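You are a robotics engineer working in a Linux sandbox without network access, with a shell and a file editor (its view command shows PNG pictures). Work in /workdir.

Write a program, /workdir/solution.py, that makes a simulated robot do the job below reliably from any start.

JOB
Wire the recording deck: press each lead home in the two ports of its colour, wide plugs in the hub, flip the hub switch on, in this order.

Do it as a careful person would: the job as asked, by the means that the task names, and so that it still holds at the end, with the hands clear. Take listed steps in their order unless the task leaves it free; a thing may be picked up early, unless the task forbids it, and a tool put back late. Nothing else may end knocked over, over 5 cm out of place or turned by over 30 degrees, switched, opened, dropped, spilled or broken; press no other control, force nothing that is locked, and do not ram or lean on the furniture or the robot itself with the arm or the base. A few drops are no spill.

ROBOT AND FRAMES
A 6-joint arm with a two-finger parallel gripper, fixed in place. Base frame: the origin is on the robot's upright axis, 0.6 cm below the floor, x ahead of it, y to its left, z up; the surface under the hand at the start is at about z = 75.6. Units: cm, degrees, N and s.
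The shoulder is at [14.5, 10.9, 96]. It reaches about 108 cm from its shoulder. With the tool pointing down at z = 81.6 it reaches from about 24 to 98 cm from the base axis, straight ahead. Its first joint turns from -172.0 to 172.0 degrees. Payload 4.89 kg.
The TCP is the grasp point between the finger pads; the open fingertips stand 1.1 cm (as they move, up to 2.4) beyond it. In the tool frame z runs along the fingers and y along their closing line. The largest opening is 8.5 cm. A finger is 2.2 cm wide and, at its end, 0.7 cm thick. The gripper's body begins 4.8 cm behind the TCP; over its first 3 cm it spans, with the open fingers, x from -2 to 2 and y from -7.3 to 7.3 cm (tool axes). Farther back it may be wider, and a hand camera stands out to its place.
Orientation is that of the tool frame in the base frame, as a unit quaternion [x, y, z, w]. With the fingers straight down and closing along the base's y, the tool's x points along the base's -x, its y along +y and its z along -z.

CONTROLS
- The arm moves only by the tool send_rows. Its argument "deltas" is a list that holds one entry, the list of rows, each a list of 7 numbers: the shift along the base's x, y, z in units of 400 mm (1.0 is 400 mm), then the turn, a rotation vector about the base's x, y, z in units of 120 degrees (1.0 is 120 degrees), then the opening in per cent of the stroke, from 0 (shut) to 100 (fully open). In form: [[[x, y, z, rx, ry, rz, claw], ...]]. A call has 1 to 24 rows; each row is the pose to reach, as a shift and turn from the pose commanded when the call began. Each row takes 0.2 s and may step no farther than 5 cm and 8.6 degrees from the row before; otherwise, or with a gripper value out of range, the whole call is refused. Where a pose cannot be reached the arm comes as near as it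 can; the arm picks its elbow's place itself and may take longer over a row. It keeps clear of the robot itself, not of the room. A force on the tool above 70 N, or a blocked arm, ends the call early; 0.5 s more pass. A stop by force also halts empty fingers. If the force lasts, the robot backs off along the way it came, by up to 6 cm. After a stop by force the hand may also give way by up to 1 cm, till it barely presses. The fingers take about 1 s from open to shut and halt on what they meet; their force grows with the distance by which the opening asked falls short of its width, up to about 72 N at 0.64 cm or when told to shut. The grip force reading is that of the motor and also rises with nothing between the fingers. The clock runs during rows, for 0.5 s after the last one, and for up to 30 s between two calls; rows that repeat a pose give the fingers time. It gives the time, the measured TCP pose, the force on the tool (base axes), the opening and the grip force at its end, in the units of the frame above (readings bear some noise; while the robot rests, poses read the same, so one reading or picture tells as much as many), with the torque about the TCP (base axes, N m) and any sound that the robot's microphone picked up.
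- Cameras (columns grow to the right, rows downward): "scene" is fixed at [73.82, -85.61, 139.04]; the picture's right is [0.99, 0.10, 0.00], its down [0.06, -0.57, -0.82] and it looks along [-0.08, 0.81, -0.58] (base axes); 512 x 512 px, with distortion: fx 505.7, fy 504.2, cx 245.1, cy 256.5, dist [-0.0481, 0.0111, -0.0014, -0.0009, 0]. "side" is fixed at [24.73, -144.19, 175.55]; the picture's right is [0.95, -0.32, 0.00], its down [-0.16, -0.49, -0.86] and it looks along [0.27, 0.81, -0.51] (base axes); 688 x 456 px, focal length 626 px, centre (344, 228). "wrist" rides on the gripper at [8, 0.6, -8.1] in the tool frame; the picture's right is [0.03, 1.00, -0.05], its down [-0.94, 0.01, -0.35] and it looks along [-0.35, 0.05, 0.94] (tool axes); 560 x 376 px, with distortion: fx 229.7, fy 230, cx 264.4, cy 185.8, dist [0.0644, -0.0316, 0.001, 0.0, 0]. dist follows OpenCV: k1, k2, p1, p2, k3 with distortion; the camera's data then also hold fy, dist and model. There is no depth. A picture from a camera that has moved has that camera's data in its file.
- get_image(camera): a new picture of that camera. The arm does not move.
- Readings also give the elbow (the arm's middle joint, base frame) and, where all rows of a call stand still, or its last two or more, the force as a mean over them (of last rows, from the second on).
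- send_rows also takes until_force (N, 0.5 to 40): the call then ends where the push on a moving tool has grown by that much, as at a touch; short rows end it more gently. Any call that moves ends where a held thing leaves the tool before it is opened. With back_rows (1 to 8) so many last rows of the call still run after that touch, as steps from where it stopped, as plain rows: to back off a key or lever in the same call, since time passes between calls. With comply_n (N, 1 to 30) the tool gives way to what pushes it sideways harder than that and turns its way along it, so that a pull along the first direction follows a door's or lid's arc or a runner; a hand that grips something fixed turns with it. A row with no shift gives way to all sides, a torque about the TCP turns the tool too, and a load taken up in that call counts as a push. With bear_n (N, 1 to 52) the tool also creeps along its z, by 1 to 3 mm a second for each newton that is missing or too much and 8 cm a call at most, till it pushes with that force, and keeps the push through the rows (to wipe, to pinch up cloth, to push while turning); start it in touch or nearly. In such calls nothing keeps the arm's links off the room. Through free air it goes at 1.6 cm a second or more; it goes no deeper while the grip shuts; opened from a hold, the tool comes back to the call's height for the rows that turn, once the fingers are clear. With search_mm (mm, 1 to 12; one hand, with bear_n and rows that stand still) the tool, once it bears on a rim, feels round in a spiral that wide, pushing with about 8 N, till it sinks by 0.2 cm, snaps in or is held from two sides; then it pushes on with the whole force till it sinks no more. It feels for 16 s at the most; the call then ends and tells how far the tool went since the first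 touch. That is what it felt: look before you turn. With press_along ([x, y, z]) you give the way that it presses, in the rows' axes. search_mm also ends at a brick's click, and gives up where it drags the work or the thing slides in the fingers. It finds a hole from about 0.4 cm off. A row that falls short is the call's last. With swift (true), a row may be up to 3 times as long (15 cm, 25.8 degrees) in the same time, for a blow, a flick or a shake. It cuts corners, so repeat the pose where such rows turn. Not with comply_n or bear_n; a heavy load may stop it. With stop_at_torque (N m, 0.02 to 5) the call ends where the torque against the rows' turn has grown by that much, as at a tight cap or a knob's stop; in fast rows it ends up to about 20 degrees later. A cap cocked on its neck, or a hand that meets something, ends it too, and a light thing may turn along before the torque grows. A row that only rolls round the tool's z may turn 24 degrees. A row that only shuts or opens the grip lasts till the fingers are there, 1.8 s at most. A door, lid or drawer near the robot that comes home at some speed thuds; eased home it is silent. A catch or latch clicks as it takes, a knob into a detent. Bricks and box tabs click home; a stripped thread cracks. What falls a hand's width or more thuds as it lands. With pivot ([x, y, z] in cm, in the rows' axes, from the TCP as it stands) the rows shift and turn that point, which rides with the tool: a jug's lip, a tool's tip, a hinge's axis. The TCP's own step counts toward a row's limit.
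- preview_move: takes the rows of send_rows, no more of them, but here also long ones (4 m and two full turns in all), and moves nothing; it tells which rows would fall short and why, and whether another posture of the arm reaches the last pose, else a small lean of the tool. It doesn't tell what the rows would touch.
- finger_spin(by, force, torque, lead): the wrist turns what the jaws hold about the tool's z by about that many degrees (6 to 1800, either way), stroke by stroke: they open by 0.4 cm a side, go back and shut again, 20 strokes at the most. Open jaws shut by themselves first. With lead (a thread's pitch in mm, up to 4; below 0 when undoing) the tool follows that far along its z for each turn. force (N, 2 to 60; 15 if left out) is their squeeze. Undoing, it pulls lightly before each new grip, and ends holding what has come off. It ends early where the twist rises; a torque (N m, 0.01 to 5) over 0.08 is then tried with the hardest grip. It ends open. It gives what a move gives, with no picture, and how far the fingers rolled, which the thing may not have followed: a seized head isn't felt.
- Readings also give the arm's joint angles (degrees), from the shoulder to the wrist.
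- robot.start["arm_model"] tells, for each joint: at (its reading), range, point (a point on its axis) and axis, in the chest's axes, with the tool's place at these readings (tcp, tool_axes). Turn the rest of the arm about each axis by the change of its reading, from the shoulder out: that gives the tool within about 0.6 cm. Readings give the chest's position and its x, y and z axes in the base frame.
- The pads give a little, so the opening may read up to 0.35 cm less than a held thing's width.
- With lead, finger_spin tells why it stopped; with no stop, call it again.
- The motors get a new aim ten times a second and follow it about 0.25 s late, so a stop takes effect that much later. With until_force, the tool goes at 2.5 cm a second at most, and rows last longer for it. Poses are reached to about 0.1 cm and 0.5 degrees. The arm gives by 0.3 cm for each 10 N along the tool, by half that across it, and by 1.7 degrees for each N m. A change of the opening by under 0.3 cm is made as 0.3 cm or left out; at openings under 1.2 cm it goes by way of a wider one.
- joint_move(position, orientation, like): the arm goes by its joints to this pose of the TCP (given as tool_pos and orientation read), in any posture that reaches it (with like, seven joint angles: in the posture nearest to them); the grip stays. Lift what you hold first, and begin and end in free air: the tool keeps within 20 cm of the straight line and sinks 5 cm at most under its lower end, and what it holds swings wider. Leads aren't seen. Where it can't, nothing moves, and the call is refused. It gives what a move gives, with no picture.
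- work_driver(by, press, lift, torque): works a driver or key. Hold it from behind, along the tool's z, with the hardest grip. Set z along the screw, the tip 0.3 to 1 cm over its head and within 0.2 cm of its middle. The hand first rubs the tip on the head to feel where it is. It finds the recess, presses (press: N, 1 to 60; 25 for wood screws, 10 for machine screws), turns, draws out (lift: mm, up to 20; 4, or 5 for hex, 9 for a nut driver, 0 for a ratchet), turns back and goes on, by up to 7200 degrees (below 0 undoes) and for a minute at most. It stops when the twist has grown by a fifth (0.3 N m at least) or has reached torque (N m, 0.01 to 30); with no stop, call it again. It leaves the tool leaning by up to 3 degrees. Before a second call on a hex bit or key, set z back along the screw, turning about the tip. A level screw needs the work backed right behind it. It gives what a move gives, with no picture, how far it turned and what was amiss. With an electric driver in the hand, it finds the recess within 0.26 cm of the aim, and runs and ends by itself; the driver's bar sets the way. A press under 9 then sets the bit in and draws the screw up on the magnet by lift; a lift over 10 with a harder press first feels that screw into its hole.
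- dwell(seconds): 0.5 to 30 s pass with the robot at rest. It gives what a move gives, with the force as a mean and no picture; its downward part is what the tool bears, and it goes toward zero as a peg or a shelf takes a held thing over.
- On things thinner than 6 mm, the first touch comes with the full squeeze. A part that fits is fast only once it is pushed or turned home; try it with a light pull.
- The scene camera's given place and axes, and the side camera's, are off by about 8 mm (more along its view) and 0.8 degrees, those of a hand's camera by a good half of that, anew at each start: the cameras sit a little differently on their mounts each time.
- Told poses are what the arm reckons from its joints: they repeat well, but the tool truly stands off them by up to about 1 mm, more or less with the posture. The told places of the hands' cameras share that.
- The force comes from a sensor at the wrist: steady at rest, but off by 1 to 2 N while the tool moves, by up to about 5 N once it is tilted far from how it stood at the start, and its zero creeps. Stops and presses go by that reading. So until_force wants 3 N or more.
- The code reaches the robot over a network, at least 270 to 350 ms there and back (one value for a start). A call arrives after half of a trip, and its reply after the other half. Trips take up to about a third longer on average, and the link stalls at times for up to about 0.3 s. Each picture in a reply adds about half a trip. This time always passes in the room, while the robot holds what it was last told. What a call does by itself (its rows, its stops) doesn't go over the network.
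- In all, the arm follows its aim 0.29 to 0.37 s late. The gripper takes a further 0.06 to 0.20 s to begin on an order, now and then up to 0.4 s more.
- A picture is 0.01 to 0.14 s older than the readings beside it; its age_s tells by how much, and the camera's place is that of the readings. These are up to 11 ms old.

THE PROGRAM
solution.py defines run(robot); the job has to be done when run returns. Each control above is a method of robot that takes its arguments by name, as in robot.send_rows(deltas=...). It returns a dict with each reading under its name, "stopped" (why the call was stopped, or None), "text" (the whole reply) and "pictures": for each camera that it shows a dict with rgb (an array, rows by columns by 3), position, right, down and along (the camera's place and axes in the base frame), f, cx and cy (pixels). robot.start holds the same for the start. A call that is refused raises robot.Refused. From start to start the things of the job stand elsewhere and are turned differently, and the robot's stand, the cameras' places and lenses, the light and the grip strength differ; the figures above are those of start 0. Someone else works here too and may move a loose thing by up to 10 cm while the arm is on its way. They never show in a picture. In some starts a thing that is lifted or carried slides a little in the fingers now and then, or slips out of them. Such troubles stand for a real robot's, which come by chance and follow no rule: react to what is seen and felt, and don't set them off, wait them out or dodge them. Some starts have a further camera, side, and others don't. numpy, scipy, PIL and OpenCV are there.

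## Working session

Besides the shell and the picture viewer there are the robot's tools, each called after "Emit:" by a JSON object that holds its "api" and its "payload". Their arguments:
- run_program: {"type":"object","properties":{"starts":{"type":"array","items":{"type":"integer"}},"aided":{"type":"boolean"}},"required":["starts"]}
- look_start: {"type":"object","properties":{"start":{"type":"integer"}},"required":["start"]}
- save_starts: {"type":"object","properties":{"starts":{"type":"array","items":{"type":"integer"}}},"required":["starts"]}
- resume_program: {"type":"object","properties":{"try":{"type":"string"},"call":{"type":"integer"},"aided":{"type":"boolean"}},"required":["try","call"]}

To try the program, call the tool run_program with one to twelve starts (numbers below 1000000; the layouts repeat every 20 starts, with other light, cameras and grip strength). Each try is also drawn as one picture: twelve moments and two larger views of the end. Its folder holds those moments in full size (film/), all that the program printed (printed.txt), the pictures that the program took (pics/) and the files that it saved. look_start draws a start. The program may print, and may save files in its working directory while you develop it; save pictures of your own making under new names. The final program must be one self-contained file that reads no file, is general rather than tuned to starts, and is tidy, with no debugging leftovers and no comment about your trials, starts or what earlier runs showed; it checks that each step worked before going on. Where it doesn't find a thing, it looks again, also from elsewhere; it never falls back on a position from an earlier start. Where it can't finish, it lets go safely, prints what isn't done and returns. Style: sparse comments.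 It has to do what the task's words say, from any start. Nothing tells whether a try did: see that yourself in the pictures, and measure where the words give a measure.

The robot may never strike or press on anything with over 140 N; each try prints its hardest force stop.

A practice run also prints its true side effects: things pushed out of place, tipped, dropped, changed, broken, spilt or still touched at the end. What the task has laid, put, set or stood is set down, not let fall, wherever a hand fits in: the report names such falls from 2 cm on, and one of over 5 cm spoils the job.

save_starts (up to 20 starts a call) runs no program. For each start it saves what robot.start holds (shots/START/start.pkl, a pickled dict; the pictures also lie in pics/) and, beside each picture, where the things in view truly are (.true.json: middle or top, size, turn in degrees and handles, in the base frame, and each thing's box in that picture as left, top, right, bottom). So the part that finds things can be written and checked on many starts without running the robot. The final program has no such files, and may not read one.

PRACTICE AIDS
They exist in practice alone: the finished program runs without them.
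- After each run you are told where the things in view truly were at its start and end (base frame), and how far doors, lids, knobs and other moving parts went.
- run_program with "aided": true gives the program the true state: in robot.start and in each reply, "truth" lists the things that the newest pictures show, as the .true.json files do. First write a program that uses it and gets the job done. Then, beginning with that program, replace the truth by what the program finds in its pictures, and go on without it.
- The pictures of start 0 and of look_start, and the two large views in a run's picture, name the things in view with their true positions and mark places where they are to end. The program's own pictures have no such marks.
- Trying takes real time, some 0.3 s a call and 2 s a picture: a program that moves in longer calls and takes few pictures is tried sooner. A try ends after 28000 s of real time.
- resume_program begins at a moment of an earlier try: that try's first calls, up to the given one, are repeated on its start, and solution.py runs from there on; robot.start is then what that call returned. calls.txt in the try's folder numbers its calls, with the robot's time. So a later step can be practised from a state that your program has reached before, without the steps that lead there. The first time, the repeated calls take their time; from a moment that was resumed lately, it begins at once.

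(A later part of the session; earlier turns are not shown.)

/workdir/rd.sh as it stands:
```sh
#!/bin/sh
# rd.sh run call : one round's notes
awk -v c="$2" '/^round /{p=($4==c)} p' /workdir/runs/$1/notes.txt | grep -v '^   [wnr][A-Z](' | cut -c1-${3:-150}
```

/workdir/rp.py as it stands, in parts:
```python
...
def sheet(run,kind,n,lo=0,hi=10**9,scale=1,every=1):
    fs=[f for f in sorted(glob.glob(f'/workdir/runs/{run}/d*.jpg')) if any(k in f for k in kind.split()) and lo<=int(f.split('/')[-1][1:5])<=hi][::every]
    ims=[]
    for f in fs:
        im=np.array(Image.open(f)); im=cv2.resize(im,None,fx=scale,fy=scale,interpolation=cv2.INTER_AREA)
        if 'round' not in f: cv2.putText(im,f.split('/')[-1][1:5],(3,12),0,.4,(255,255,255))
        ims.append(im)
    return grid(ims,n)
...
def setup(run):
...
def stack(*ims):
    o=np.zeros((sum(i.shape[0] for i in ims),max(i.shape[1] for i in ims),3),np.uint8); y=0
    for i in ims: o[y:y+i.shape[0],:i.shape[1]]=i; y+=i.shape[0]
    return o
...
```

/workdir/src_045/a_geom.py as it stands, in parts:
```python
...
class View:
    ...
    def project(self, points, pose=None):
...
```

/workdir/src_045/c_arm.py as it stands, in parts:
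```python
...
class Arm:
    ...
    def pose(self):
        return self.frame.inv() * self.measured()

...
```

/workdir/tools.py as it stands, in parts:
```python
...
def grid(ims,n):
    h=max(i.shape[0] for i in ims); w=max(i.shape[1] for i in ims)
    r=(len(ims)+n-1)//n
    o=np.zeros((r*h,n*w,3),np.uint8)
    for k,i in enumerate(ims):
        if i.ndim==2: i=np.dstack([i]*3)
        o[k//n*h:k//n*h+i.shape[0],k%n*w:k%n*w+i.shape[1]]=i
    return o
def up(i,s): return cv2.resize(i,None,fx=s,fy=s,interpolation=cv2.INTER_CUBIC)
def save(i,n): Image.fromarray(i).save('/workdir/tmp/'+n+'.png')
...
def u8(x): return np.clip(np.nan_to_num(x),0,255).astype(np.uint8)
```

View /workdir/runs/049_start47/film.png

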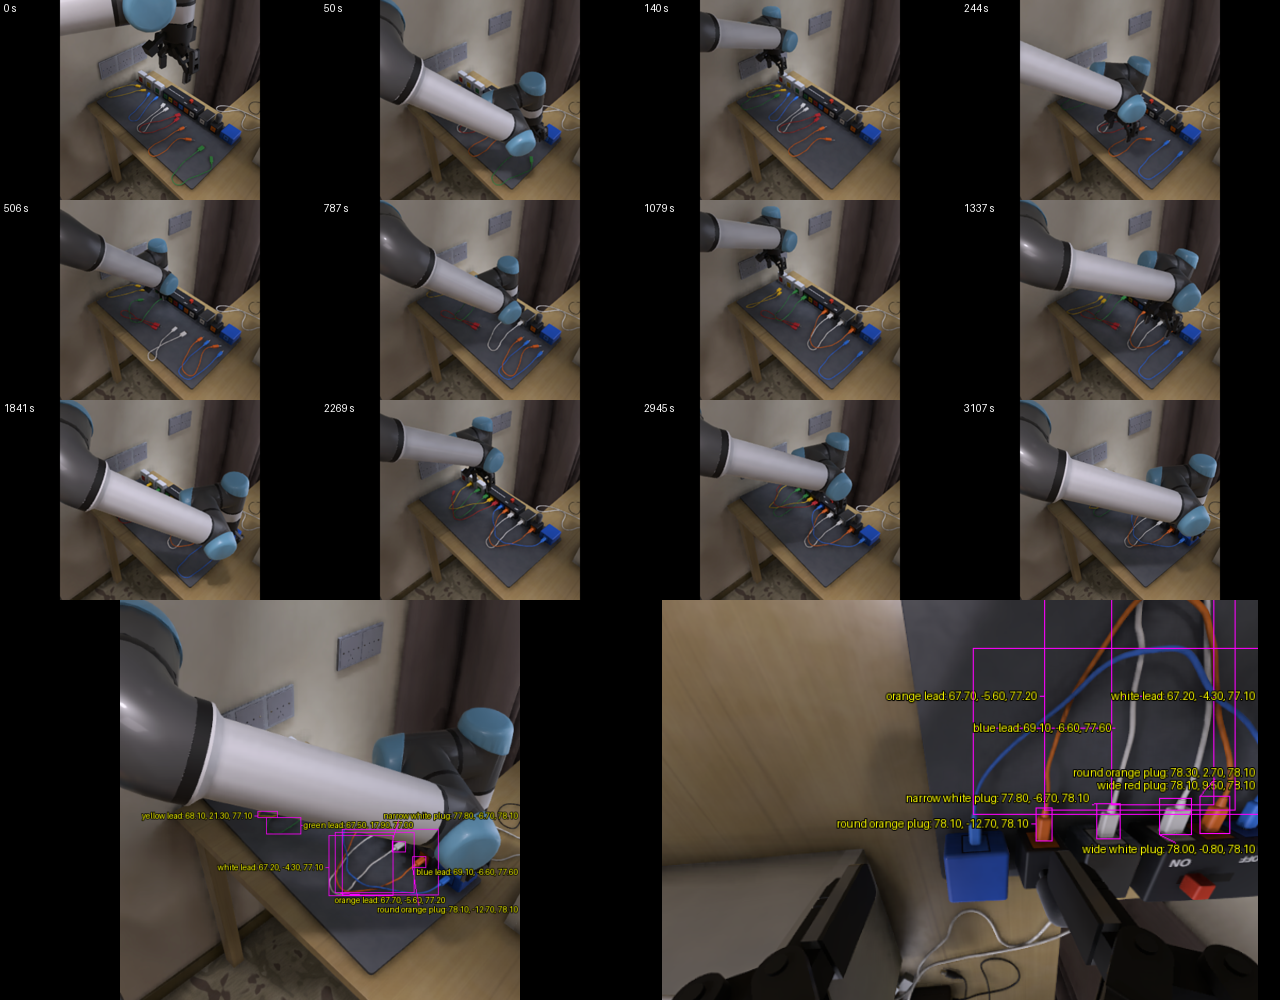

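```bash
cd /workdir && for c in 845 876 929 948 967 986; do ./rd.sh 049_start46 $c | grep -v 'plan\|shift\|close'; done; grep 'seat orange' runs/049_start46/notes.txt; python -c "
from rp import *
R,arm,deck,view,rounds=setup('049_start46')
ims=[]
for c in (929,948,986,rounds[rounds.index(986)+1],1175):
    vs=view.all(c); vs=sorted(vs,key=lambda v:v.pose.p[1])[:3]
    for v in vs:
        q=v.project(np.array([-1,-20.5,2.4])); ims.append(up(cv2.getRectSubPix(u8(v.rgb),(80,80),(float(q[0]),float(q[1]))),4))
save(stack(grid(ims[0::3]+ims[1::3]+ims[2::3],5),sheet('049_start46','grasp held',6,730,900,0.8)),'a')"
```

```text
round 27 call 845 t 1786 seated 7 latched 7 slid 0.7 0.8
   round [ -7.73 -18.04   0.75] -41 score 0.76 grasp 1.9 cost 3.4
  -> round orange to -20.5
   grasp cost 1.91 firm True body True gap 3.11 PART [-2.5  0.4  1.4] [-0.41  0.1   0.22] skew -25 lean 8 z 0.74 
   landed [ 0.04 -0.04 -0.03] 
   landed [ 0.08  0.04 -0.04] 
   shut 1.08 93.8 
   aside [ -7.25 -13.5 ] 1
   carried [ 0.19  0.39 -0.07] 1.08 
   FAILED
round 28 call 876 t 1850 seated 7 latched 7 slid 0.7 0.8
   seat green 14.5 [-0.16 -0.01 -0.01] 0.66 [0.99 0.98 0.98]
   round [ -7.11 -13.64   0.78] -30 score 0.86 grasp 0.5 cost 2.6
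  -> round orange to -20.5
   grasp cost 0.51 firm True body True gap 2.24 [-0.15  0.    0.11] skew -0 lean 2 z 0.77 
   landed [ 0.05 -0.    0.07] 
   shut 1.08 94.2 
   carried [ 0.37  1.27 -0.7 ] 1.08 
   held [-0.06  0.03 -0.  ] pitch 0.0 score 0.50 kept 0.48 
      -1.35 [-1.34 -0.02 -0.09] [0.19 0.15 0.44] 1.08 
      -1.05 [-1.08 -0.04 -0.07] [-0.14  0.34 -0.11] 1.08 
      -0.75 [-0.81 -0.08 -0.01] [-3.73  1.23  1.19] 1.08 
      -0.45 [-0.46 -0.07  0.01] [-3.98  0.85  1.3 ] 1.08 
      -0.15 [-0.32 -0.09  0.02] [-6.78  1.64  2.48] 1.08 
      jab -0.65 [ 0.49 -0.01  0.03] [-4.91  1.51  2.7 ] 
      0.50 [ 0.49 -0.01  0.03] [-4.84  1.58  2.53] 1.08 
      jab -1.97 [ 1.39 -0.01 -0.07] [-7.36  1.45  2.1 ] 
      1.53 [ 1.39 -0.01 -0.07] [-7.56  1.76  2.09] 1.08 
      jab -0.06 [ 2.36 -0.02 -0.05] [-4.06  2.27  1.4 ] 
      2.39 [ 2.36 -0.02 -0.05] [-4.09  2.38  1.47] 1.08 
      jab -0.08 [ 3.4  -0.12 -0.06] [-2.31 -1.51  0.2 ] 
      3.42 [ 3.4  -0.12 -0.07] [-2.26 -1.29  0.17] 1.08 
      3.72 [ 3.42 -0.12 -0.05] [-13.59  -0.84   2.49] 1.08 
      jab 2.77 [ 4.6  -0.   -0.08] [ 4.94  3.67 -0.4 ] 
   pulled [-0.02 -0.02  0.  ] [-0.23  0.96  0.6 ] ['stopped in row 3: the force on the tool changed by as much a']
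   hooked [-2.5  3.  -4.3]
round 29 call 929 t 1951 seated 8 latched 7 slid 6.0 1.2
  -> draw back -6.7 [6.03 3.61 1.18]
   drawn [-5.07 -0.11  0.26] [15.96 -1.97  0.3 ] 
round 30 call 948 t 1989 seated 8 latched 7 slid 1.4 -1.6
   seat orange -20.5 [-0.22  0.02  0.04] 0.76 [0.97 0.99 0.95]
   seat white -14.5 [-0.19 -0.29 -0.06] 0.65 [0.98 0.99 0.99]
  -> again orange -20.5 -0.22
   landed [-0.01 -0.02  0.8 ] ['stopped in row 5: the force on the tool changed by as much a']
round 31 call 967 t 2022 seated 8 latched 7 slid 1.4 -1.6
   seat orange -20.5 [-0.21 -0.03 -0.  ] 0.63 [0.93 0.95 0.94]
   seat green 14.5 [-0.16 -0.02 -0.02] 0.67 [0.99 0.99 0.99]
   seat white -14.5 [-0.18 -0.26 -0.05] 0.8 [0.98 0.99 0.99]
  -> again orange -20.5 -0.21
   landed [ 0.01 -0.07  0.63] ['stopped in row 5: the force on the tool changed by as much a']
round 32 call 986 t 2055 seated 8 latched 7 slid 1.4 -1.6
   seat orange -20.5 [-0.19 -0.04 -0.  ] 0.6 [0.94 0.95 0.93]
   seat green 14.5 [-0.23 -0.02 -0.01] 0.7 [0.99 0.99 0.98]
   seat white -14.5 [-0.19 -0.24 -0.04] 0.8 [0.98 0.99 0.99]
  -> again orange -20.5 -0.19
   landed [0.01 0.02 0.04] 
   shut 1.12 93.4 
   pulled [-0.   -0.05  0.  ] [ 1.6  -0.18  0.  ] ['stopped in row 3: the force on the tool changed by as much a']
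      -0.15 [-0.23 -0.08  0.05] [-2.56 -1.73  0.88] 1.12 
      0.15 [-0.22 -0.12  0.06] [-8.85 -1.72  2.31] 1.12 
      jab -0.61 [0.51 0.07 0.06] [-1.41  3.53  1.8 ] ['heard: snap']
   seat orange -20.5 [-0.22  0.02  0.04] 0.76 [0.97 0.99 0.95]
   seat orange -20.5 [-0.21 -0.03 -0.  ] 0.63 [0.93 0.95 0.94]
   seat orange -20.5 [-0.19 -0.04 -0.  ] 0.6 [0.94 0.95 0.93]
   seat orange -20.5 [ 0.16 -0.01  0.02] 0.57 [0.92 0.95 0.95]
```

View /workdir/tmp/a.png

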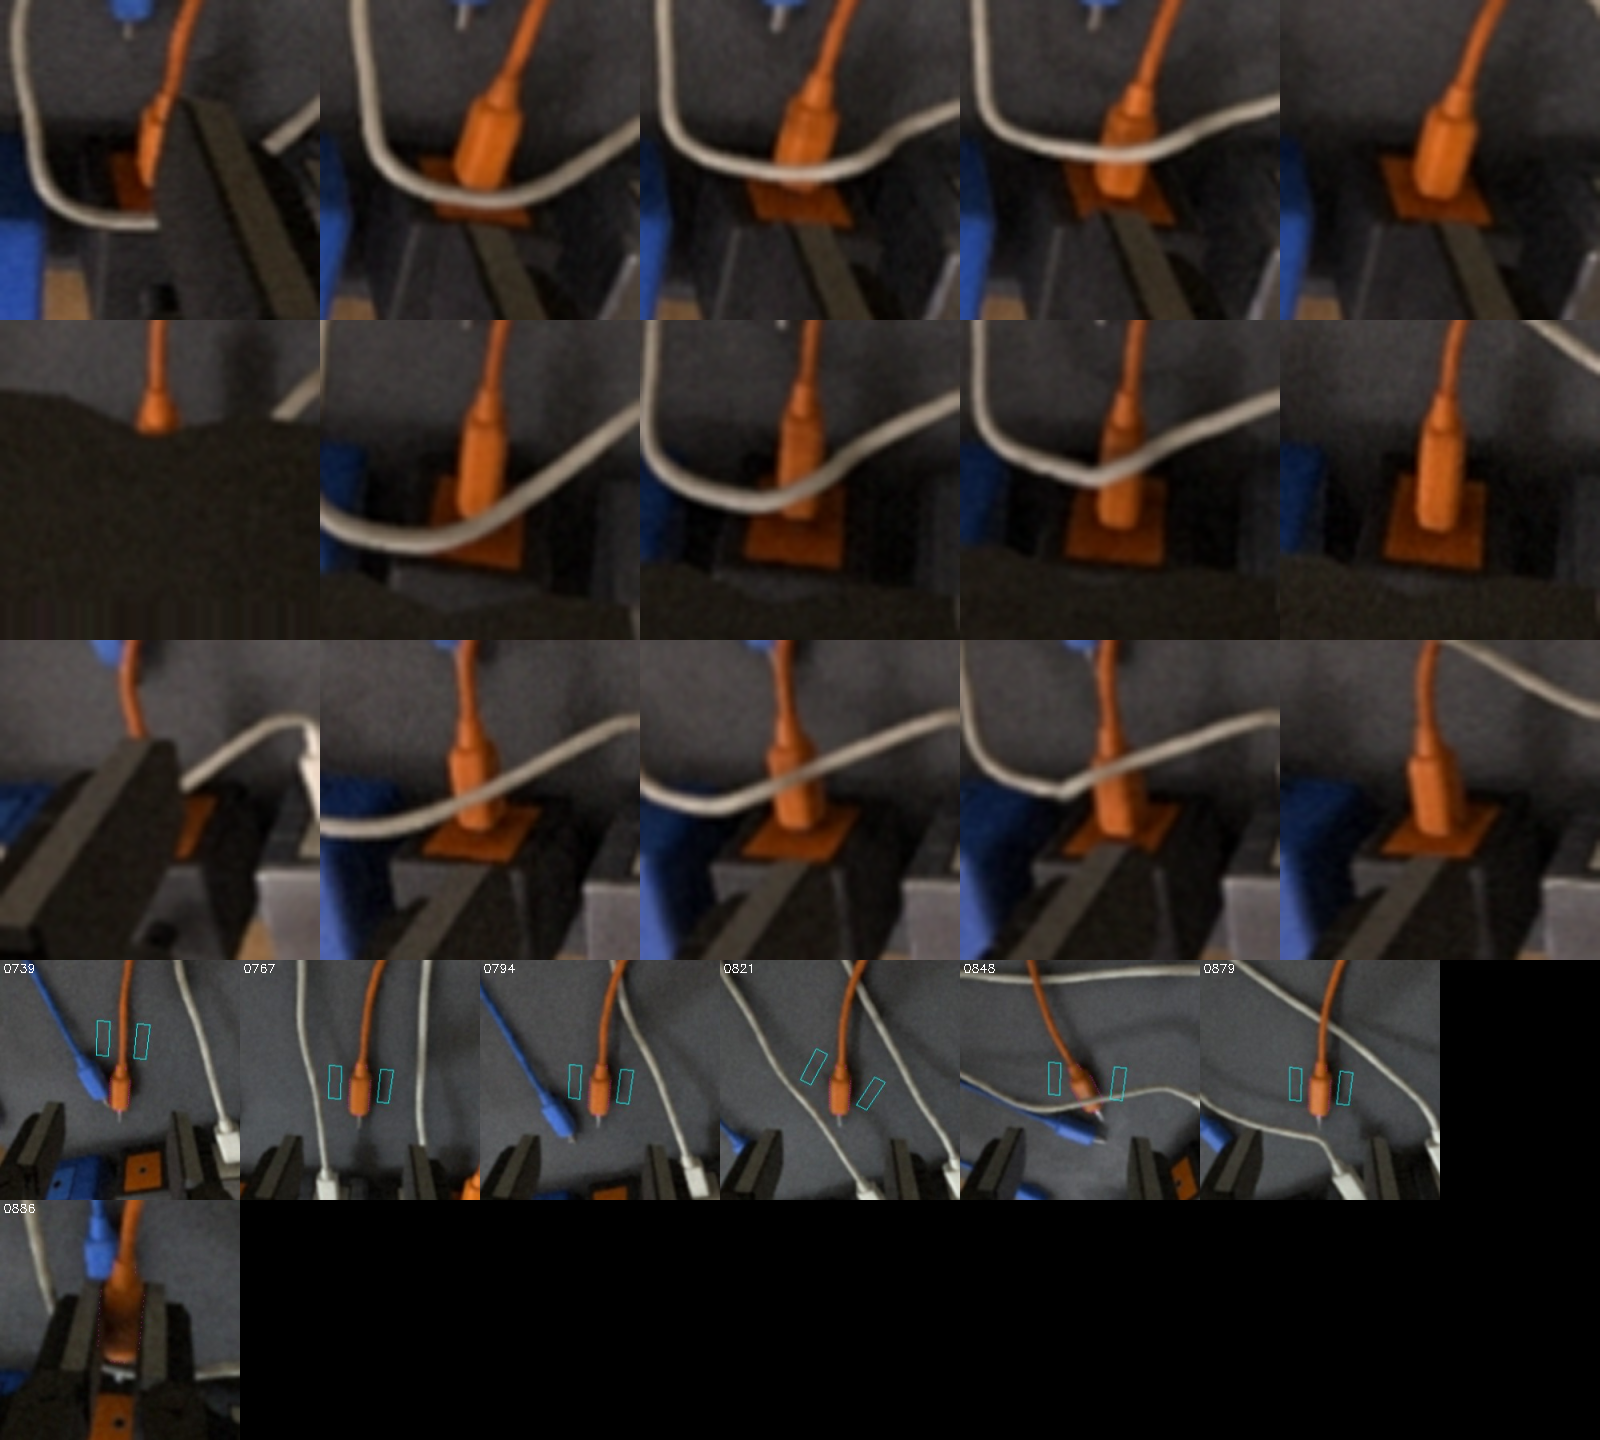

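```bash
cd /workdir && for c in 357 429 553 897; do ./rd.sh 049_start42 $c | grep -v 'plan\|shift\|close\|score.*grasp'; done;  ./rd.sh 049_start47 605 | grep -v 'plan\|shift\|close\|score.*grasp'; grep -h 'seat red 27\|seat yellow 2\|seat green 14' runs/049_start4[1346]/notes.txt | tr -d '[' | awk '{k=$2; s[k]+=$4; n[k]++} END {for (k in s) print k, s[k]/n[k], n[k]}'; python -c "
from rp import *
save(stack(sheet('049_start42','held',5,200,950),sheet('049_start47','held',5,590,1000)),'a')"
```

```text
round 10 call 357 t 812 seated 3 latched 3 slid -0.3 0.2
  -> narrow yellow to 21.0
   grasp cost 0.00 firm True body True gap 2.34 [-0.45  0.    0.22] skew 0 lean 8 z 0.45 
   landed [ 0.04 -0.04  0.05] 
   shut 1.29 44.6 
   carried [-0.3   0.69  0.03] 1.32 
   held [-0.02 -0.03  0.  ] pitch -0.6 score 0.65 kept 0.65 
      -0.65 [-0.67 -0.04 -0.02] [-1.79  0.4  -1.02] 1.29 
      -0.35 [-0.53 -0.05 -0.02] [-5.12  0.58  0.07] 1.29 
      jab -0.80 [ 0.4   0.   -0.02] [ 0.29  2.77 -0.2 ] 
      0.35 [ 0.4   0.   -0.02] [ 0.23  2.86 -0.64] 1.29 
      0.65 [ 0.41  0.   -0.01] [-5.98  3.03  1.14] 1.29 
      jab -2.09 [ 1.27 -0.07 -0.02] [-7.87  0.52  1.2 ] 
      1.41 [ 1.27 -0.07 -0.02] [-7.74  0.26  1.32] 1.29 
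      jab -0.18 [ 2.18 -0.08 -0.1 ] [-2.25  1.48 -2.8 ] 
      2.27 [ 2.18 -0.08 -0.09] [-2.3   1.06 -3.25] 1.29 
      2.57 [ 2.39 -0.04 -0.07] [-7.06  0.18 -2.  ] 1.29 
      jab -0.15 [ 3.39 -0.08 -0.13] [ 0.03  1.82 -1.7 ] 
      3.35 [ 3.39 -0.07 -0.13] [-0.8  0.7 -2.1] 1.29 
      3.65 [ 3.45 -0.04 -0.13] [-7.52  0.04 -1.29] 1.29 
      jab 3.00 [ 4.72 -0.11 -0.05] [-0.62 -0.6  -2.  ] 
   pulled [-1.78 -0.08 -0.01] [-0.11  0.46  0.17] 
   aside [-5.75 20.25] 1
   carried [-0.6   0.42  0.19] 1.29 
   FAILED
round 12 call 429 t 958 seated 3 latched 3 slid -1.5 0.7
   seat green 14.5 [-0.21 -0.02 -0.  ] 0.67 [0.99 0.98 0.98]
  -> narrow yellow to 21.0
   grasp cost 0.00 firm True body True gap 2.34 [-0.45 -0.    0.22] skew 0 lean 8 z 0.45 
   landed [-0.04  0.02 -0.  ] 
   shut 1.32 45.1 
   carried [-0.54  0.08  0.24] 1.32 
   held [-0.05 -0.01 -0.  ] pitch 0.3 score 0.65 kept 0.66 
      -0.65 [-0.67 -0.06 -0.04] [-1.95  0.33 -0.62] 1.29 
      -0.35 [-0.51 -0.05 -0.02] [-5.93 -0.23  0.5 ] 1.29 
      jab -0.81 [ 0.38 -0.03 -0.03] [-0.33  1.26 -0.1 ] 
      0.34 [ 0.38 -0.03 -0.03] [-0.11  1.8  -0.21] 1.29 
      0.64 [ 0.5  -0.01 -0.02] [-7.77  0.87  1.18] 1.29 
      jab -2.06 [ 1.44 -0.01 -0.04] [-1.58  1.95 -1.1 ] 
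      1.44 [ 1.44 -0.01 -0.04] [-0.92  2.19 -1.19] 1.29 
      1.74 [ 1.55 -0.02 -0.02] [-7.98  1.31  0.92] 1.29 
      jab 0.09 [ 2.48  0.01 -0.04] [-4.08  1.19  0.6 ] 
      2.54 [ 2.48  0.01 -0.04] [-4.07  1.48  0.48] 1.29 
      jab 0.05 [ 3.58 -0.05 -0.06] [-2.15  0.62 -0.5 ] ['heard: snap']
round 16 call 553 t 1242 seated 4 latched 4 slid -2.2 1.2
   seat yellow 21.0 [-0.24 -0.1   0.02] 0.7 [0.99 0.99 0.99]
   seat green 14.5 [-0.28 -0.    0.01] 0.61 [0.99 0.98 0.97]
  -> narrow red to 27.5
   grasp cost 0.01 firm True body True gap 2.34 [-0.45  0.    0.22] skew 0 lean 8 z 0.45 
   landed [-0.07  0.05 -0.05] 
   shut 1.29 44.8 
   carried [-0.5  -0.35  0.26] 1.29 
   held [ 0.08  0.01 -0.  ] pitch 0.9 score 0.58 kept 0.53 
   blocked [-0.09 -0.05  0.6 ] [ 0.42 -1.04 -0.6 ] ['stopped in row 17: the force on the tool changed by as much ']
      -0.65 [-0.61  0.02 -0.01] [-2.02  0.22 -0.68] 1.29 
      -0.35 [-0.5   0.04 -0.01] [-6.64  0.38  0.07] 1.29 
      jab -0.82 [ 0.38 -0.01 -0.03] [-0.81  0.44 -0.4 ] 
      0.33 [ 0.38 -0.01 -0.03] [-1.18  0.38 -0.23] 1.29 
      0.63 [ 0.5   0.01 -0.01] [-6.89 -0.28  1.11] 1.29 
      jab -2.03 [ 1.42  0.05 -0.02] [-5.41 -0.   -0.  ] 
      1.47 [ 1.42  0.05 -0.03] [-5.52 -0.09  0.07] 1.29 
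      jab 0.04 [ 2.46  0.03 -0.03] [-5.08 -0.14 -0.8 ] 
      2.49 [ 2.47  0.04 -0.03] [-4.87 -0.27 -0.85] 1.29 
      jab 0.01 [ 3.55  0.03 -0.08] [-2.44  0.92 -2.4 ] 
   pulled [-1.72  0.06  0.03] [-0.18 -0.04  0.18] 
   aside [-10.25   0.  ] 1
   carried [-0.73  0.52  0.16] 1.29 
   FAILED
round 26 call 897 t 1985 seated 8 latched 8 slid 0.7 0.1
   seat yellow 21.0 [-0.18 -0.29  0.02] 0.67 [0.99 0.99 0.99]
   seat orange -5.1 [ 0.19 -0.06  0.03] 0.66 [0.99 0.99 0.99]
  -> narrow red to 27.5
   grasp cost 0.02 firm True body True gap 2.34 [-0.45  0.    0.22] skew 0 lean 8 z 0.45 
   landed [-0.    0.02 -0.02] 
   shut 1.29 44.6 
   carried [-0.21  0.03 -0.13] 1.29 
   held [ 0.04  0.   -0.  ] pitch 0.3 score 0.60 kept 0.59 
      -0.65 [-0.63  0.05 -0.03] [-2.35 -0.21 -1.98] 1.29 
      -0.35 [-0.47  0.05  0.  ] [-6.29  0.07 -1.48] 1.29 
      jab -0.78 [ 0.42  0.05 -0.04] [-1.43  0.92 -2.6 ] 
      0.37 [ 0.42  0.05 -0.04] [-1.34  0.45 -2.9 ] 1.29 
      0.67 [ 0.56  0.04 -0.01] [-6.13  0.03 -2.95] 1.29 
      jab -1.94 [ 1.49  0.01 -0.06] [-6.51 -0.34 -0.9 ] 
      1.56 [ 1.49  0.01 -0.06] [-6.68 -0.4  -1.35] 1.29 
      jab 0.07 [ 2.48 -0.03 -0.08] [-5.89 -1.98 -1.5 ] 
      2.52 [ 2.48 -0.03 -0.08] [-6.2  -1.89 -1.46] 1.29 
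      jab -0.03 [ 2.46 -0.03 -0.08] [-0.55 -1.99 -4.9 ] ['stops so far: 1, the hardest at 70 N', 'stopped in row 3: the force on the tool passed its l
      3.47 [ 3.31 -0.07 -0.09] [-6.64 -2.09 -5.17] 1.29 ['stops so far: 1, the hardest at 70 N']
      jab 2.89 [ 4.58 -0.03  0.14] [-0.12  0.19 -0.1 ] ['stops so far: 1, the hardest at 70 N']
   pulled [-1.76 -0.05  0.1 ] [ 0.08 -0.2  -0.23] ['stops so far: 1, the hardest at 70 N']
   aside [-9.5  11.25] 1
   carried [-0.53  0.8  -0.21] 1.29 ['stops so far: 1, the hardest at 70 N']
   FAILED
round 17 call 605 t 1340 seated 6 latched 6 slid 0.0 0.0
   seat green 14.5 [-0.16  0.02 -0.04] 0.72 [0.99 0.99 0.98]
  -> narrow yellow to 21.0
   grasp cost 0.05 firm True body True gap 2.14 [-0.45  0.1   0.22] skew -0 lean 8 z 0.45 
   landed [ 0.   -0.    0.16] ['stopped in row 6: the force on the tool changed by as much a']
   shut 1.27 74.6 
   carried [ 0.67 -0.69  0.63] 1.27 
   held [ 0.03  0.02 -0.  ] pitch -0.1 score 0.68 kept 0.69 
      -0.65 [-0.65  0.05 -0.03] [-0.48  0.02  1.45] 1.27 
      -0.35 [-0.49  0.07 -0.02] [-4.82 -0.43  2.19] 1.27 
      jab -0.75 [-0.3   0.07  0.04] [-22.86  -1.95   7.4 ] 
      0.40 [-0.3   0.07  0.03] [-22.73  -2.15   7.45] 1.27 
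      jab -3.02 [-0.24  0.03 -0.17] [-25.79  -2.48   4.3 ] 
      0.48 [-0.24  0.03 -0.17] [-25.85  -2.55   4.19] 1.27 
      jab -1.92 [-0.21  0.03 -0.14] [-25.02  -1.32   3.3 ] 
      0.53 [-0.21  0.03 -0.14] [-25.04  -1.04   3.26] 1.27 
      jab -3.02 [-0.05  0.06 -0.15] [-20.23  -1.61   2.2 ] 
      0.48 [-0.04  0.06 -0.15] [-20.21  -1.66   2.05] 1.27 
      jab -0.92 [ 0.21  0.13 -0.07] [-17.86  -0.44   3.3 ] 
   pulled [-1.75  0.05 -0.01] [ 1.03 -0.47  0.7 ] 
   held [-0.08  0.01  0.  ] pitch -1.7 score 0.67 kept 0.62 
   search [ 0.47  0.02 -0.14] [-6.43 -1.5   0.51] 1.27 ['the tool went since the first touch: [0.22, 0.04, 0.01]']
      0.57 [ 0.45 -0.02 -0.01] [-6.44 -8.5  -7.24] 1.27 
      jab 0.14 [ 0.87  0.   -0.  ] [-17.53  -8.48  -3.1 ] ['heard: snap']
red -0.474286 7
yellow -0.0688235 17
green -0.17 32
```

View /workdir/tmp/a.png

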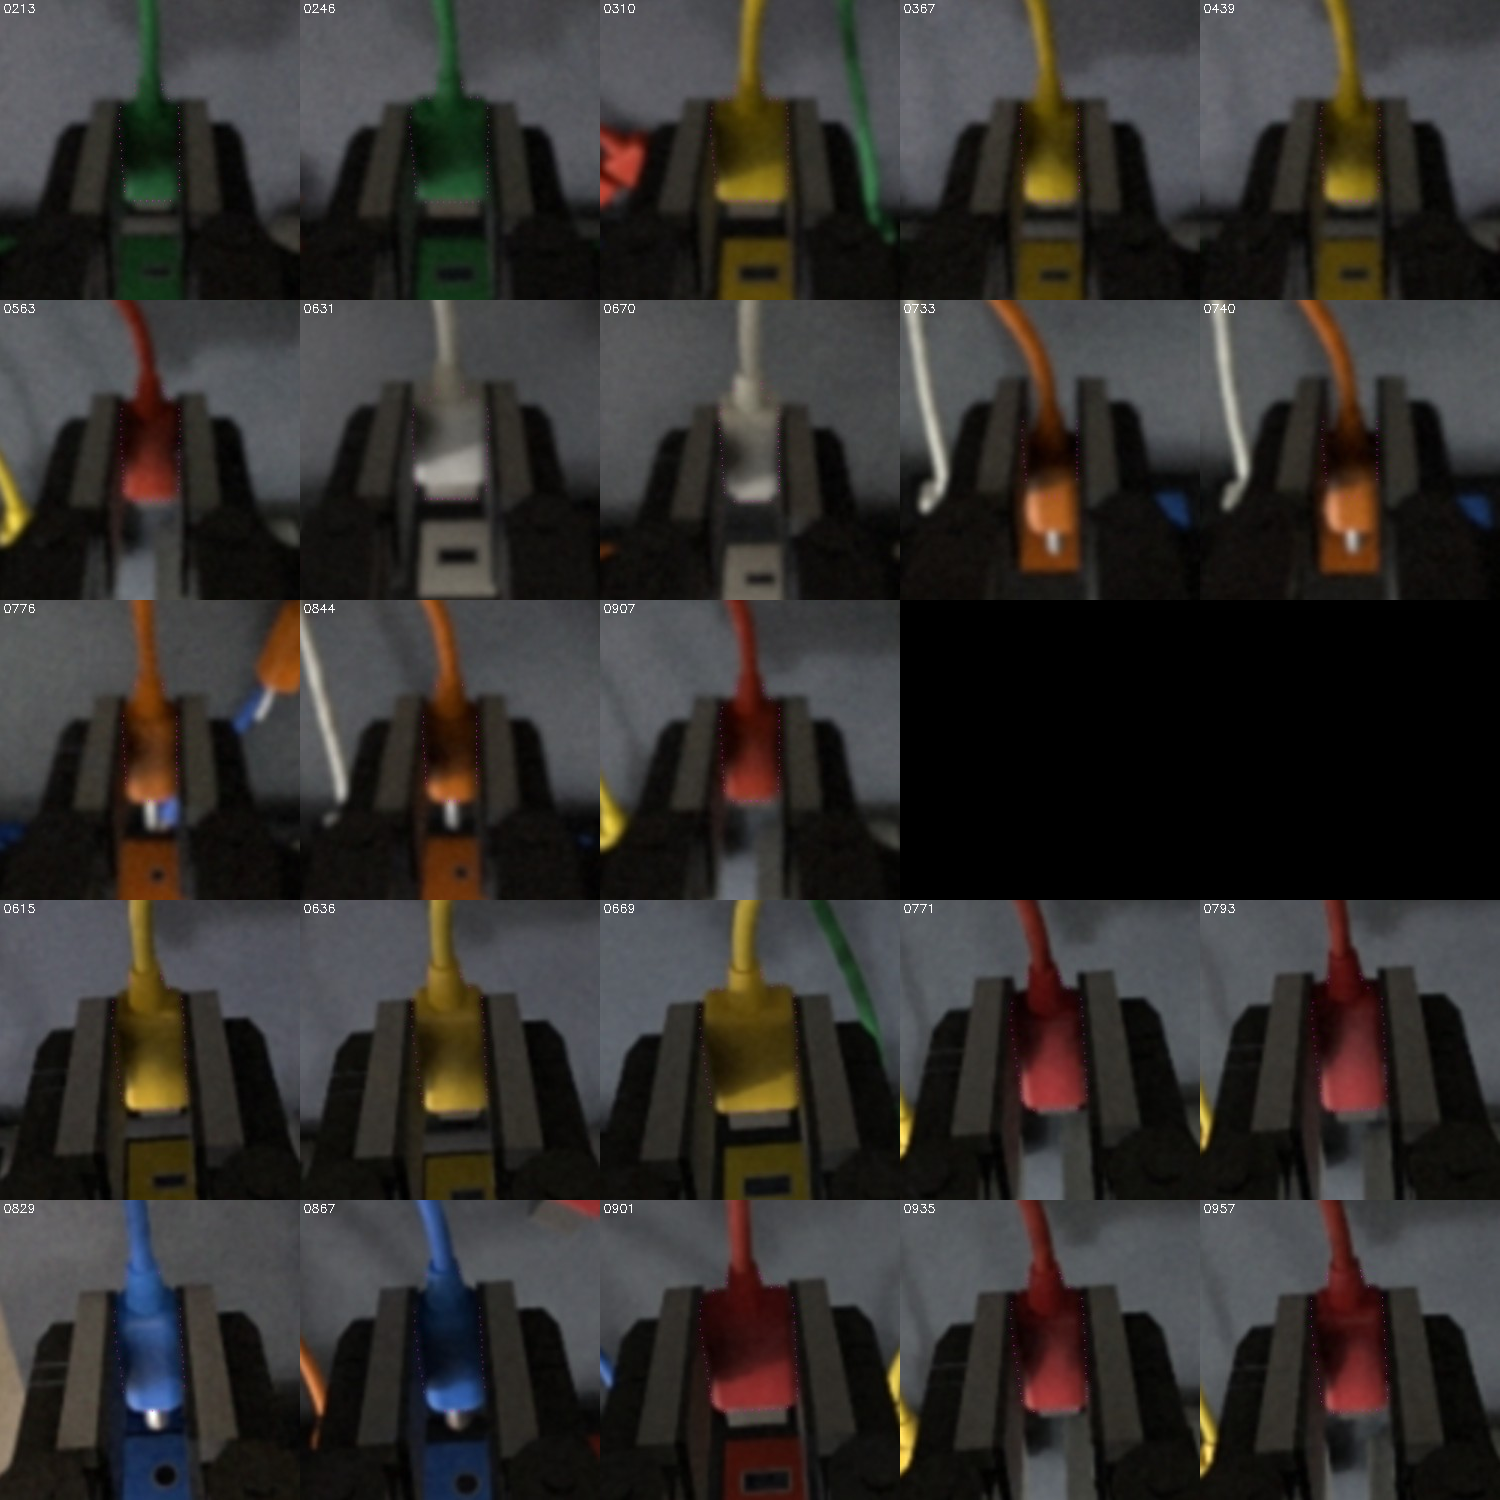

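```bash
cd /workdir && for k in 12 13 14 15 16 17; do echo "## x$k"; cat src/x$k.py | cut -c1-170; done; sed -n '/def lever/,/def resists/p' src_038/g_job.py
```

```text
## x12

def _tell(self, port, s):
    arm = self.arm
    r = arm.listen(arm.robot.get_image(camera='wrist')); t = ''; ref = []
    for q in r['truth']:
        P = arm.frame.inv()(q['centre'])
        if q['name'] == f'{port.kind.name} {port.colour} plug' and abs(P[1] - port.y) < 4:
            t = f"plug {P - (0, port.y, 0)} yaw {(q['yaw'] - arm.frame.yaw) % 180 - 90:.0f} tilt {q['tilt'] - 90}"
        elif 'plug' in q['name'] and port.colour not in q['name'] and abs(P[1] - port.y) < 9: ref.append(P[0])
    print(s, f"t{arm.reply['time'] % 100:.1f}", arm.pose((-1.1, 0, 2.41)) - (0, port.y, 0), arm.force.round(0), leverage(arm), arm.reply['opening'], extra(arm.reply, 18),
def push2(self, home, tip):
    arm = self.arm
    port = min(self.deck.ports, key=lambda p: abs(p.y - home.p[1]))
    hold = home.inv() * seat(port)
    for depth in (-0.65, -0.3, 0, 0.3):
        arm.move(home.shifted(x=depth), step=0.2, rest=2)
    _tell(self, port, 'pushed')
    latched = arm.latched
    for z in (-0.25, -0.5, -0.75, -1.0, -1.25):
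        arm.move(home.shifted(x=depth, z=z), step=0.2, rest=1)
        depth += 0.25
        arm.move(home.shifted(x=depth, z=z), step=0.2, rest=2); _tell(self, port, f'z {z}')
        if arm.latched > latched: break
    raise LookupError
Hand.push = push2
def experiment(job):
    job.read_leads(job.overview()); job.step()
## x13

def _tell(self, port, s):
    arm = self.arm
    r = arm.listen(arm.robot.get_image(camera='wrist')); t = ''; ref = []
    for q in r['truth']:
        P = arm.frame.inv()(q['centre'])
        if q['name'] == f'{port.kind.name} {port.colour} plug' and abs(P[1] - port.y) < 4:
            t = f"plug {P - (0, port.y, 0)} yaw {(q['yaw'] - arm.frame.yaw) % 180 - 90:.0f} tilt {q['tilt'] - 90}"
        elif 'plug' in q['name'] and port.colour not in q['name'] and abs(P[1] - port.y) < 9: ref.append(P[0])
    print(s, f"t{arm.reply['time'] % 100:.1f}", arm.pose((-1.1, 0, 2.41)) - (0, port.y, 0), arm.force.round(0), leverage(arm), arm.reply['opening'], extra(arm.reply, 18),
def push2(self, home, tip):
    arm = self.arm
    port = min(self.deck.ports, key=lambda p: abs(p.y - home.p[1]))
    hold = home.inv() * seat(port)
    for depth in (-0.65, -0.3, 0, 0.3, 0.55):
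        arm.move(home.shifted(x=depth), step=0.2, rest=2)
    _tell(self, port, 'pushed')
    latched = arm.latched
    def about(x, axis, a, z=0):
        P = seat(port).shifted(x=depth, z=z)
        return P * Pose((x, 0, 0), rot(axis, a)) * Pose((-x, 0, 0)) * hold.inv()
    for name, x, axis, a in (('yaw tip', 1.9, 'z', 4), ('pitch tip', 1.9, 'y', 4), ('roll', 0, 'x', 4), ('yaw tail', -1, 'z', 3), ('pitch 8', 1.9, 'y', 8), ('yaw 8', 1.9,
        depth += 0.1
        arm.send([about(x, axis, a * k) for k in (1, 1, 0, -1, -1, 0) * 3 + (0, 0)]); _tell(self, port, name)
        if arm.latched > latched: break
    raise LookupError
Hand.push = push2
def experiment(job):
    job.read_leads(job.overview()); job.step()
## x14

def _tell(self, port, s):
    arm = self.arm
    r = arm.listen(arm.robot.get_image(camera='wrist')); t = ''; ref = []
    for q in r['truth']:
        P = arm.frame.inv()(q['centre'])
        if q['name'] == f'{port.kind.name} {port.colour} plug' and abs(P[1] - port.y) < 4:
            t = f"plug {P - (0, port.y, 0)} yaw {(q['yaw'] - arm.frame.yaw) % 180 - 90:.0f} tilt {q['tilt'] - 90}"
        elif 'plug' in q['name'] and port.colour not in q['name'] and abs(P[1] - port.y) < 9: ref.append(P[0])
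    print(s, f"t{arm.reply['time'] % 100:.1f}", arm.pose((-1.1, 0, 2.41)) - (0, port.y, 0), arm.force.round(0), leverage(arm), arm.reply['opening'], extra(arm.reply, 18),
def push2(self, home, tip):
    arm = self.arm
    port = min(self.deck.ports, key=lambda p: abs(p.y - home.p[1]))
    hold = home.inv() * seat(port)
    latched = arm.latched
    def go(x, y, z):
        arm.move(home.shifted(x, y, z), step=0.1, rest=2)
        d = arm.pose.p - home.p
        return f'{d[0]:.2f}:{-arm.force[0]:.1f}'
    for y, z in ((0, 0), (-0.12, 0), (0.12, 0), (0, -0.2), (0, 0.2)):
        out = []
        for x in np.arange(-0.7, 0.3, 0.15):
            out.append(go(x, y, z))
            if arm.force[0] < -5.5: break
        print('in', y, z, *out); _tell(self, port, '   ')
        print('   out', *[go(x - k, y, z) for k in (0.2, 0.4, 0.6, 0.8)]); go(-1.2, y, z)
    depth = -0.1
    go(-0.4, 0, 0)
    for z in (-0.25, -0.5, -0.75, -1.0, -1.25):
        go(depth, 0, z); depth += 0.2; go(depth, 0, z); _tell(self, port, f'z {z}')
        if arm.latched > latched: break
    else: print('   out', *[go(depth - k, 0, 0) for k in (0.2, 0.4, 0.6, 0.8, 1, 1.2)])
    raise LookupError
Hand.push = push2
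def experiment(job):
    job.read_leads(job.overview()); job.step()
## x15
def _tell(self, port, s):
    arm = self.arm
    r = arm.listen(arm.robot.get_image(camera='wrist')); t = ''; ref = []
    for q in r['truth']:
        P = arm.frame.inv()(q['centre'])
        if q['name'] == f'{port.kind.name} {port.colour} plug' and abs(P[1] - port.y) < 4:
            t = f"plug {P - (0, port.y, 0)} yaw {(q['yaw'] - arm.frame.yaw) % 180 - 90:.0f} tilt {q['tilt'] - 90}"
        elif 'plug' in q['name'] and port.colour not in q['name'] and abs(P[1] - port.y) < 9: ref.append(P[0])
    print(s, f"t{arm.reply['time'] % 100:.1f}", arm.pose.p - self.home.p, arm.force.round(0), arm.reply['opening'], extra(arm.reply, 28), t, f'ref {np.mean(ref):.2f}')
def push2(self, home, tip):
    arm = self.arm; self.home = home
    port = min(self.deck.ports, key=lambda p: abs(p.y - home.p[1]))
    latched = arm.latched
    def go(x):
        arm.move(home.shifted(x), step=0.15, rest=2)
        d = arm.pose.p - home.p
        return f'{d[0]:.2f}:{-arm.force[0]:.1f}' + str(extra(arm.reply, 20))
    x = -0.9
    for rows in ((-2.0, 1.0, 0.3), (-2.7, 1.3, 0.3), (-3.3, 1.6, 0.4), (-4.5, 2.5, 0.4)):
        out = []
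        for x in np.arange(x, x + 6, 0.25):
            out.append(go(x))
            if arm.force[0] < -4.5: break
        zero = arm.pose.p[0] - home.p[0] + 0.5
        print('in', *out); _tell(self, port, f'zero {zero:.2f}')
        arm.move(home.shifted(zero + rows[0]), step=1, rest=2)
        arm.send([home.shifted(zero + k) for k in (*rows[1:], rows[-1], rows[-1])], **({'swift': True} if rows[1] - rows[0] > 4.95 else {}))
        _tell(self, port, f'jab {rows}')
        x = zero + rows[-1]
        if arm.latched > latched:
            out = []
            for x in np.arange(x, x - 2.5, -0.25):
                out.append(go(x))
                if arm.latched <= latched: break
            print('pull', *out); _tell(self, port, 'pulled')
            if arm.latched > latched: break
    raise LookupError
Hand.push = push2
def experiment(job):
    job.read_leads(job.overview()); job.step()
## x16
def experiment(job):
    arm = job.arm; here = arm.pose; ims = []
    def say(s): print(s, arm.reply['opening'], arm.reply['gripper_force'], arm.force.round(1), extra(arm.reply, 50))
    def shot():
        v = arm.look(); q = v.project(arm.pose((0, 0, SHUT_REACH))); ims.append(cv2.getRectSubPix(np.uint8(v.rgb), (200, 200), (float(q[0]), float(q[1]))))
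    for gap in (0, 0.12, 0.18, 0.25):
        arm.move(gap=gap, rest=3); say(f'shut {gap}')
        arm.move(rest=3); say('  rest')
        arm.move(here.shifted(z=5), step=1, rest=2); say('  up'); shot()
        arm.move(here, step=1); arm.move(gap=1.6, rest=3)
    arm.move(here.shifted(z=5), step=1)
    for gap in (0, 0.12, 0.18, 0.25):
        arm.move(gap=gap, rest=3); say(f'empty {gap}')
        arm.move(rest=3); say('  rest')
        if not gap: shot()
        arm.move(gap=1.6, rest=3)
    _Im.fromarray(np.hstack(ims)).save('e.png')
## x17
def _refs(arm, port):
    r = arm.listen(arm.robot.get_image(camera='scene'))
    _D['tilt'] = {q['name']: q.get('tilt') for q in r['truth']}
    return {q['name']: np.array(q['centre']) for q in r['truth'] if 'plug' in q['name'] and 'round' not in q['name']}
def push2(self, home, tip):
    arm = self.arm
    port = min(self.deck.ports, key=lambda p: abs(p.y - home.p[1]))
    latched, F0 = arm.latched, arm.frame
    own = f'{port.kind.name} {port.colour} plug'
    A = {k: F0.inv()(v) for k, v in _refs(arm, port).items()}
    A = {k: v for k, v in A.items() if k != own and v[2] > 2 and v[0] > -2}
    print(list(A))
    def track():
        T = _refs(arm, port); ks = [k for k in A if k in T]
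        a = np.array([A[k][:2] for k in ks]); b = np.array([F0.inv()(T[k])[:2] for k in ks])
        da, db = a - a.mean(0), b - b.mean(0)
        R = rot('z', np.degrees(np.arctan2((da[:, 0] * db[:, 1] - da[:, 1] * db[:, 0]).sum(), (da * db).sum())))
        S = Pose((*(b.mean(0) - R[:2, :2] @ a.mean(0)), 0), R)
        arm.frame = F0 * S
        return S((0, port.y, 0)) - (0, port.y, 0), S.yaw, (arm.frame.inv()(T[own]) - (0, port.y, 0) if own in T else None)
    last = np.zeros(3)
    def trial(rows, z=0, y=0, yaw=0):
        nonlocal last, home
        arm.move(home.shifted(-2), step=0.5, rest=2)
        _, _, p = track(); tilt = _D['tilt'].get(own) - 90
        if abs(tilt) > 1:
            c = p + (2, port.y, 0)
            home = Pose((c[0], c[1], 2.34), rot('y', tilt)) * Pose(-c) * home
            arm.move(home.shifted(-2), step=0.5, rest=2); print('   level', p, tilt, '->', track()[2], _D['tilt'].get(own))
        for x in np.arange(-1.1, 1.5, 0.2):
            arm.move(home.shifted(x), step=0.3, rest=1)
            if arm.force[0] < -4: break
        onset = arm.pose.p[0] - home.p[0] + arm.force[0] / 30
        _, _, p = track(); print(f'   onset {onset:.2f}', arm.pose.p - home.p, arm.force.round(0), p, _D['tilt'].get(own))
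        o = (Pose((0.4, port.y, 0), rot('z', yaw)) * Pose((-0.4, -port.y, 0)) * home).shifted(onset, y, z); z = (z, y, yaw)
        arm.move(o.shifted(rows[0]), step=0.3 if rows[0] > -1 else 0.7, rest=2)
        t0 = arm.reply['time']
        arm.send([o.shifted(k) for k in (*rows[1:], rows[-1])], swift=bool(abs(np.diff(rows)).max() > 4.95))
        e, f, h, t = arm.pose.p - o.p, arm.force.round(0), extra(arm.reply, 28), arm.reply['time'] - t0
        s, yaw, p = track()
        print(rows, z, f't {t:.2f}', 'end', e, f, 'moved', (s - last)[:2], f'at {s[0]:.1f} {yaw:.1f}', 'plug', p, _D['tilt'].get(own), h, flush=True); last = s
        if arm.latched > latched:
            arm.move(arm.pose); here = arm.pose.shifted(-s[0])
            arm.move(here.shifted(-0.3), step=0.2)
            for k in range(4):
                if arm.latched <= latched: break
                arm.move(here, step=0.3, rest=2); arm.send([here.shifted(-2 - 2 * k), here.shifted(-2), here.shifted(-2)], swift=k > 1)
            last, yaw, p = track()
            print('      out', k, arm.latched - latched, last, flush=True)
            if arm.latched > latched: raise LookupError
        return last[0]
    for rows in PROFILES:
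        if trial(*rows) > 9: break
    raise LookupError
Hand.push = push2
B = (-2.3, 2.0, 1.05)
PROFILES = [((-2.3, 1.7, 1.4),), ((-0.2, 1.8, 1.8),), ((-3.4, 1.4, 1.4),), ((-1.2, 1.6, 1.4),), ((-0.4, 1.5, 1.4),), ((-3.6, 1.2, 1.2),), ((-2.3, 2.0, 2.0),), ((-2.3, 1.3
def experiment(job):
    job.read_leads(job.overview()); job.step()
```

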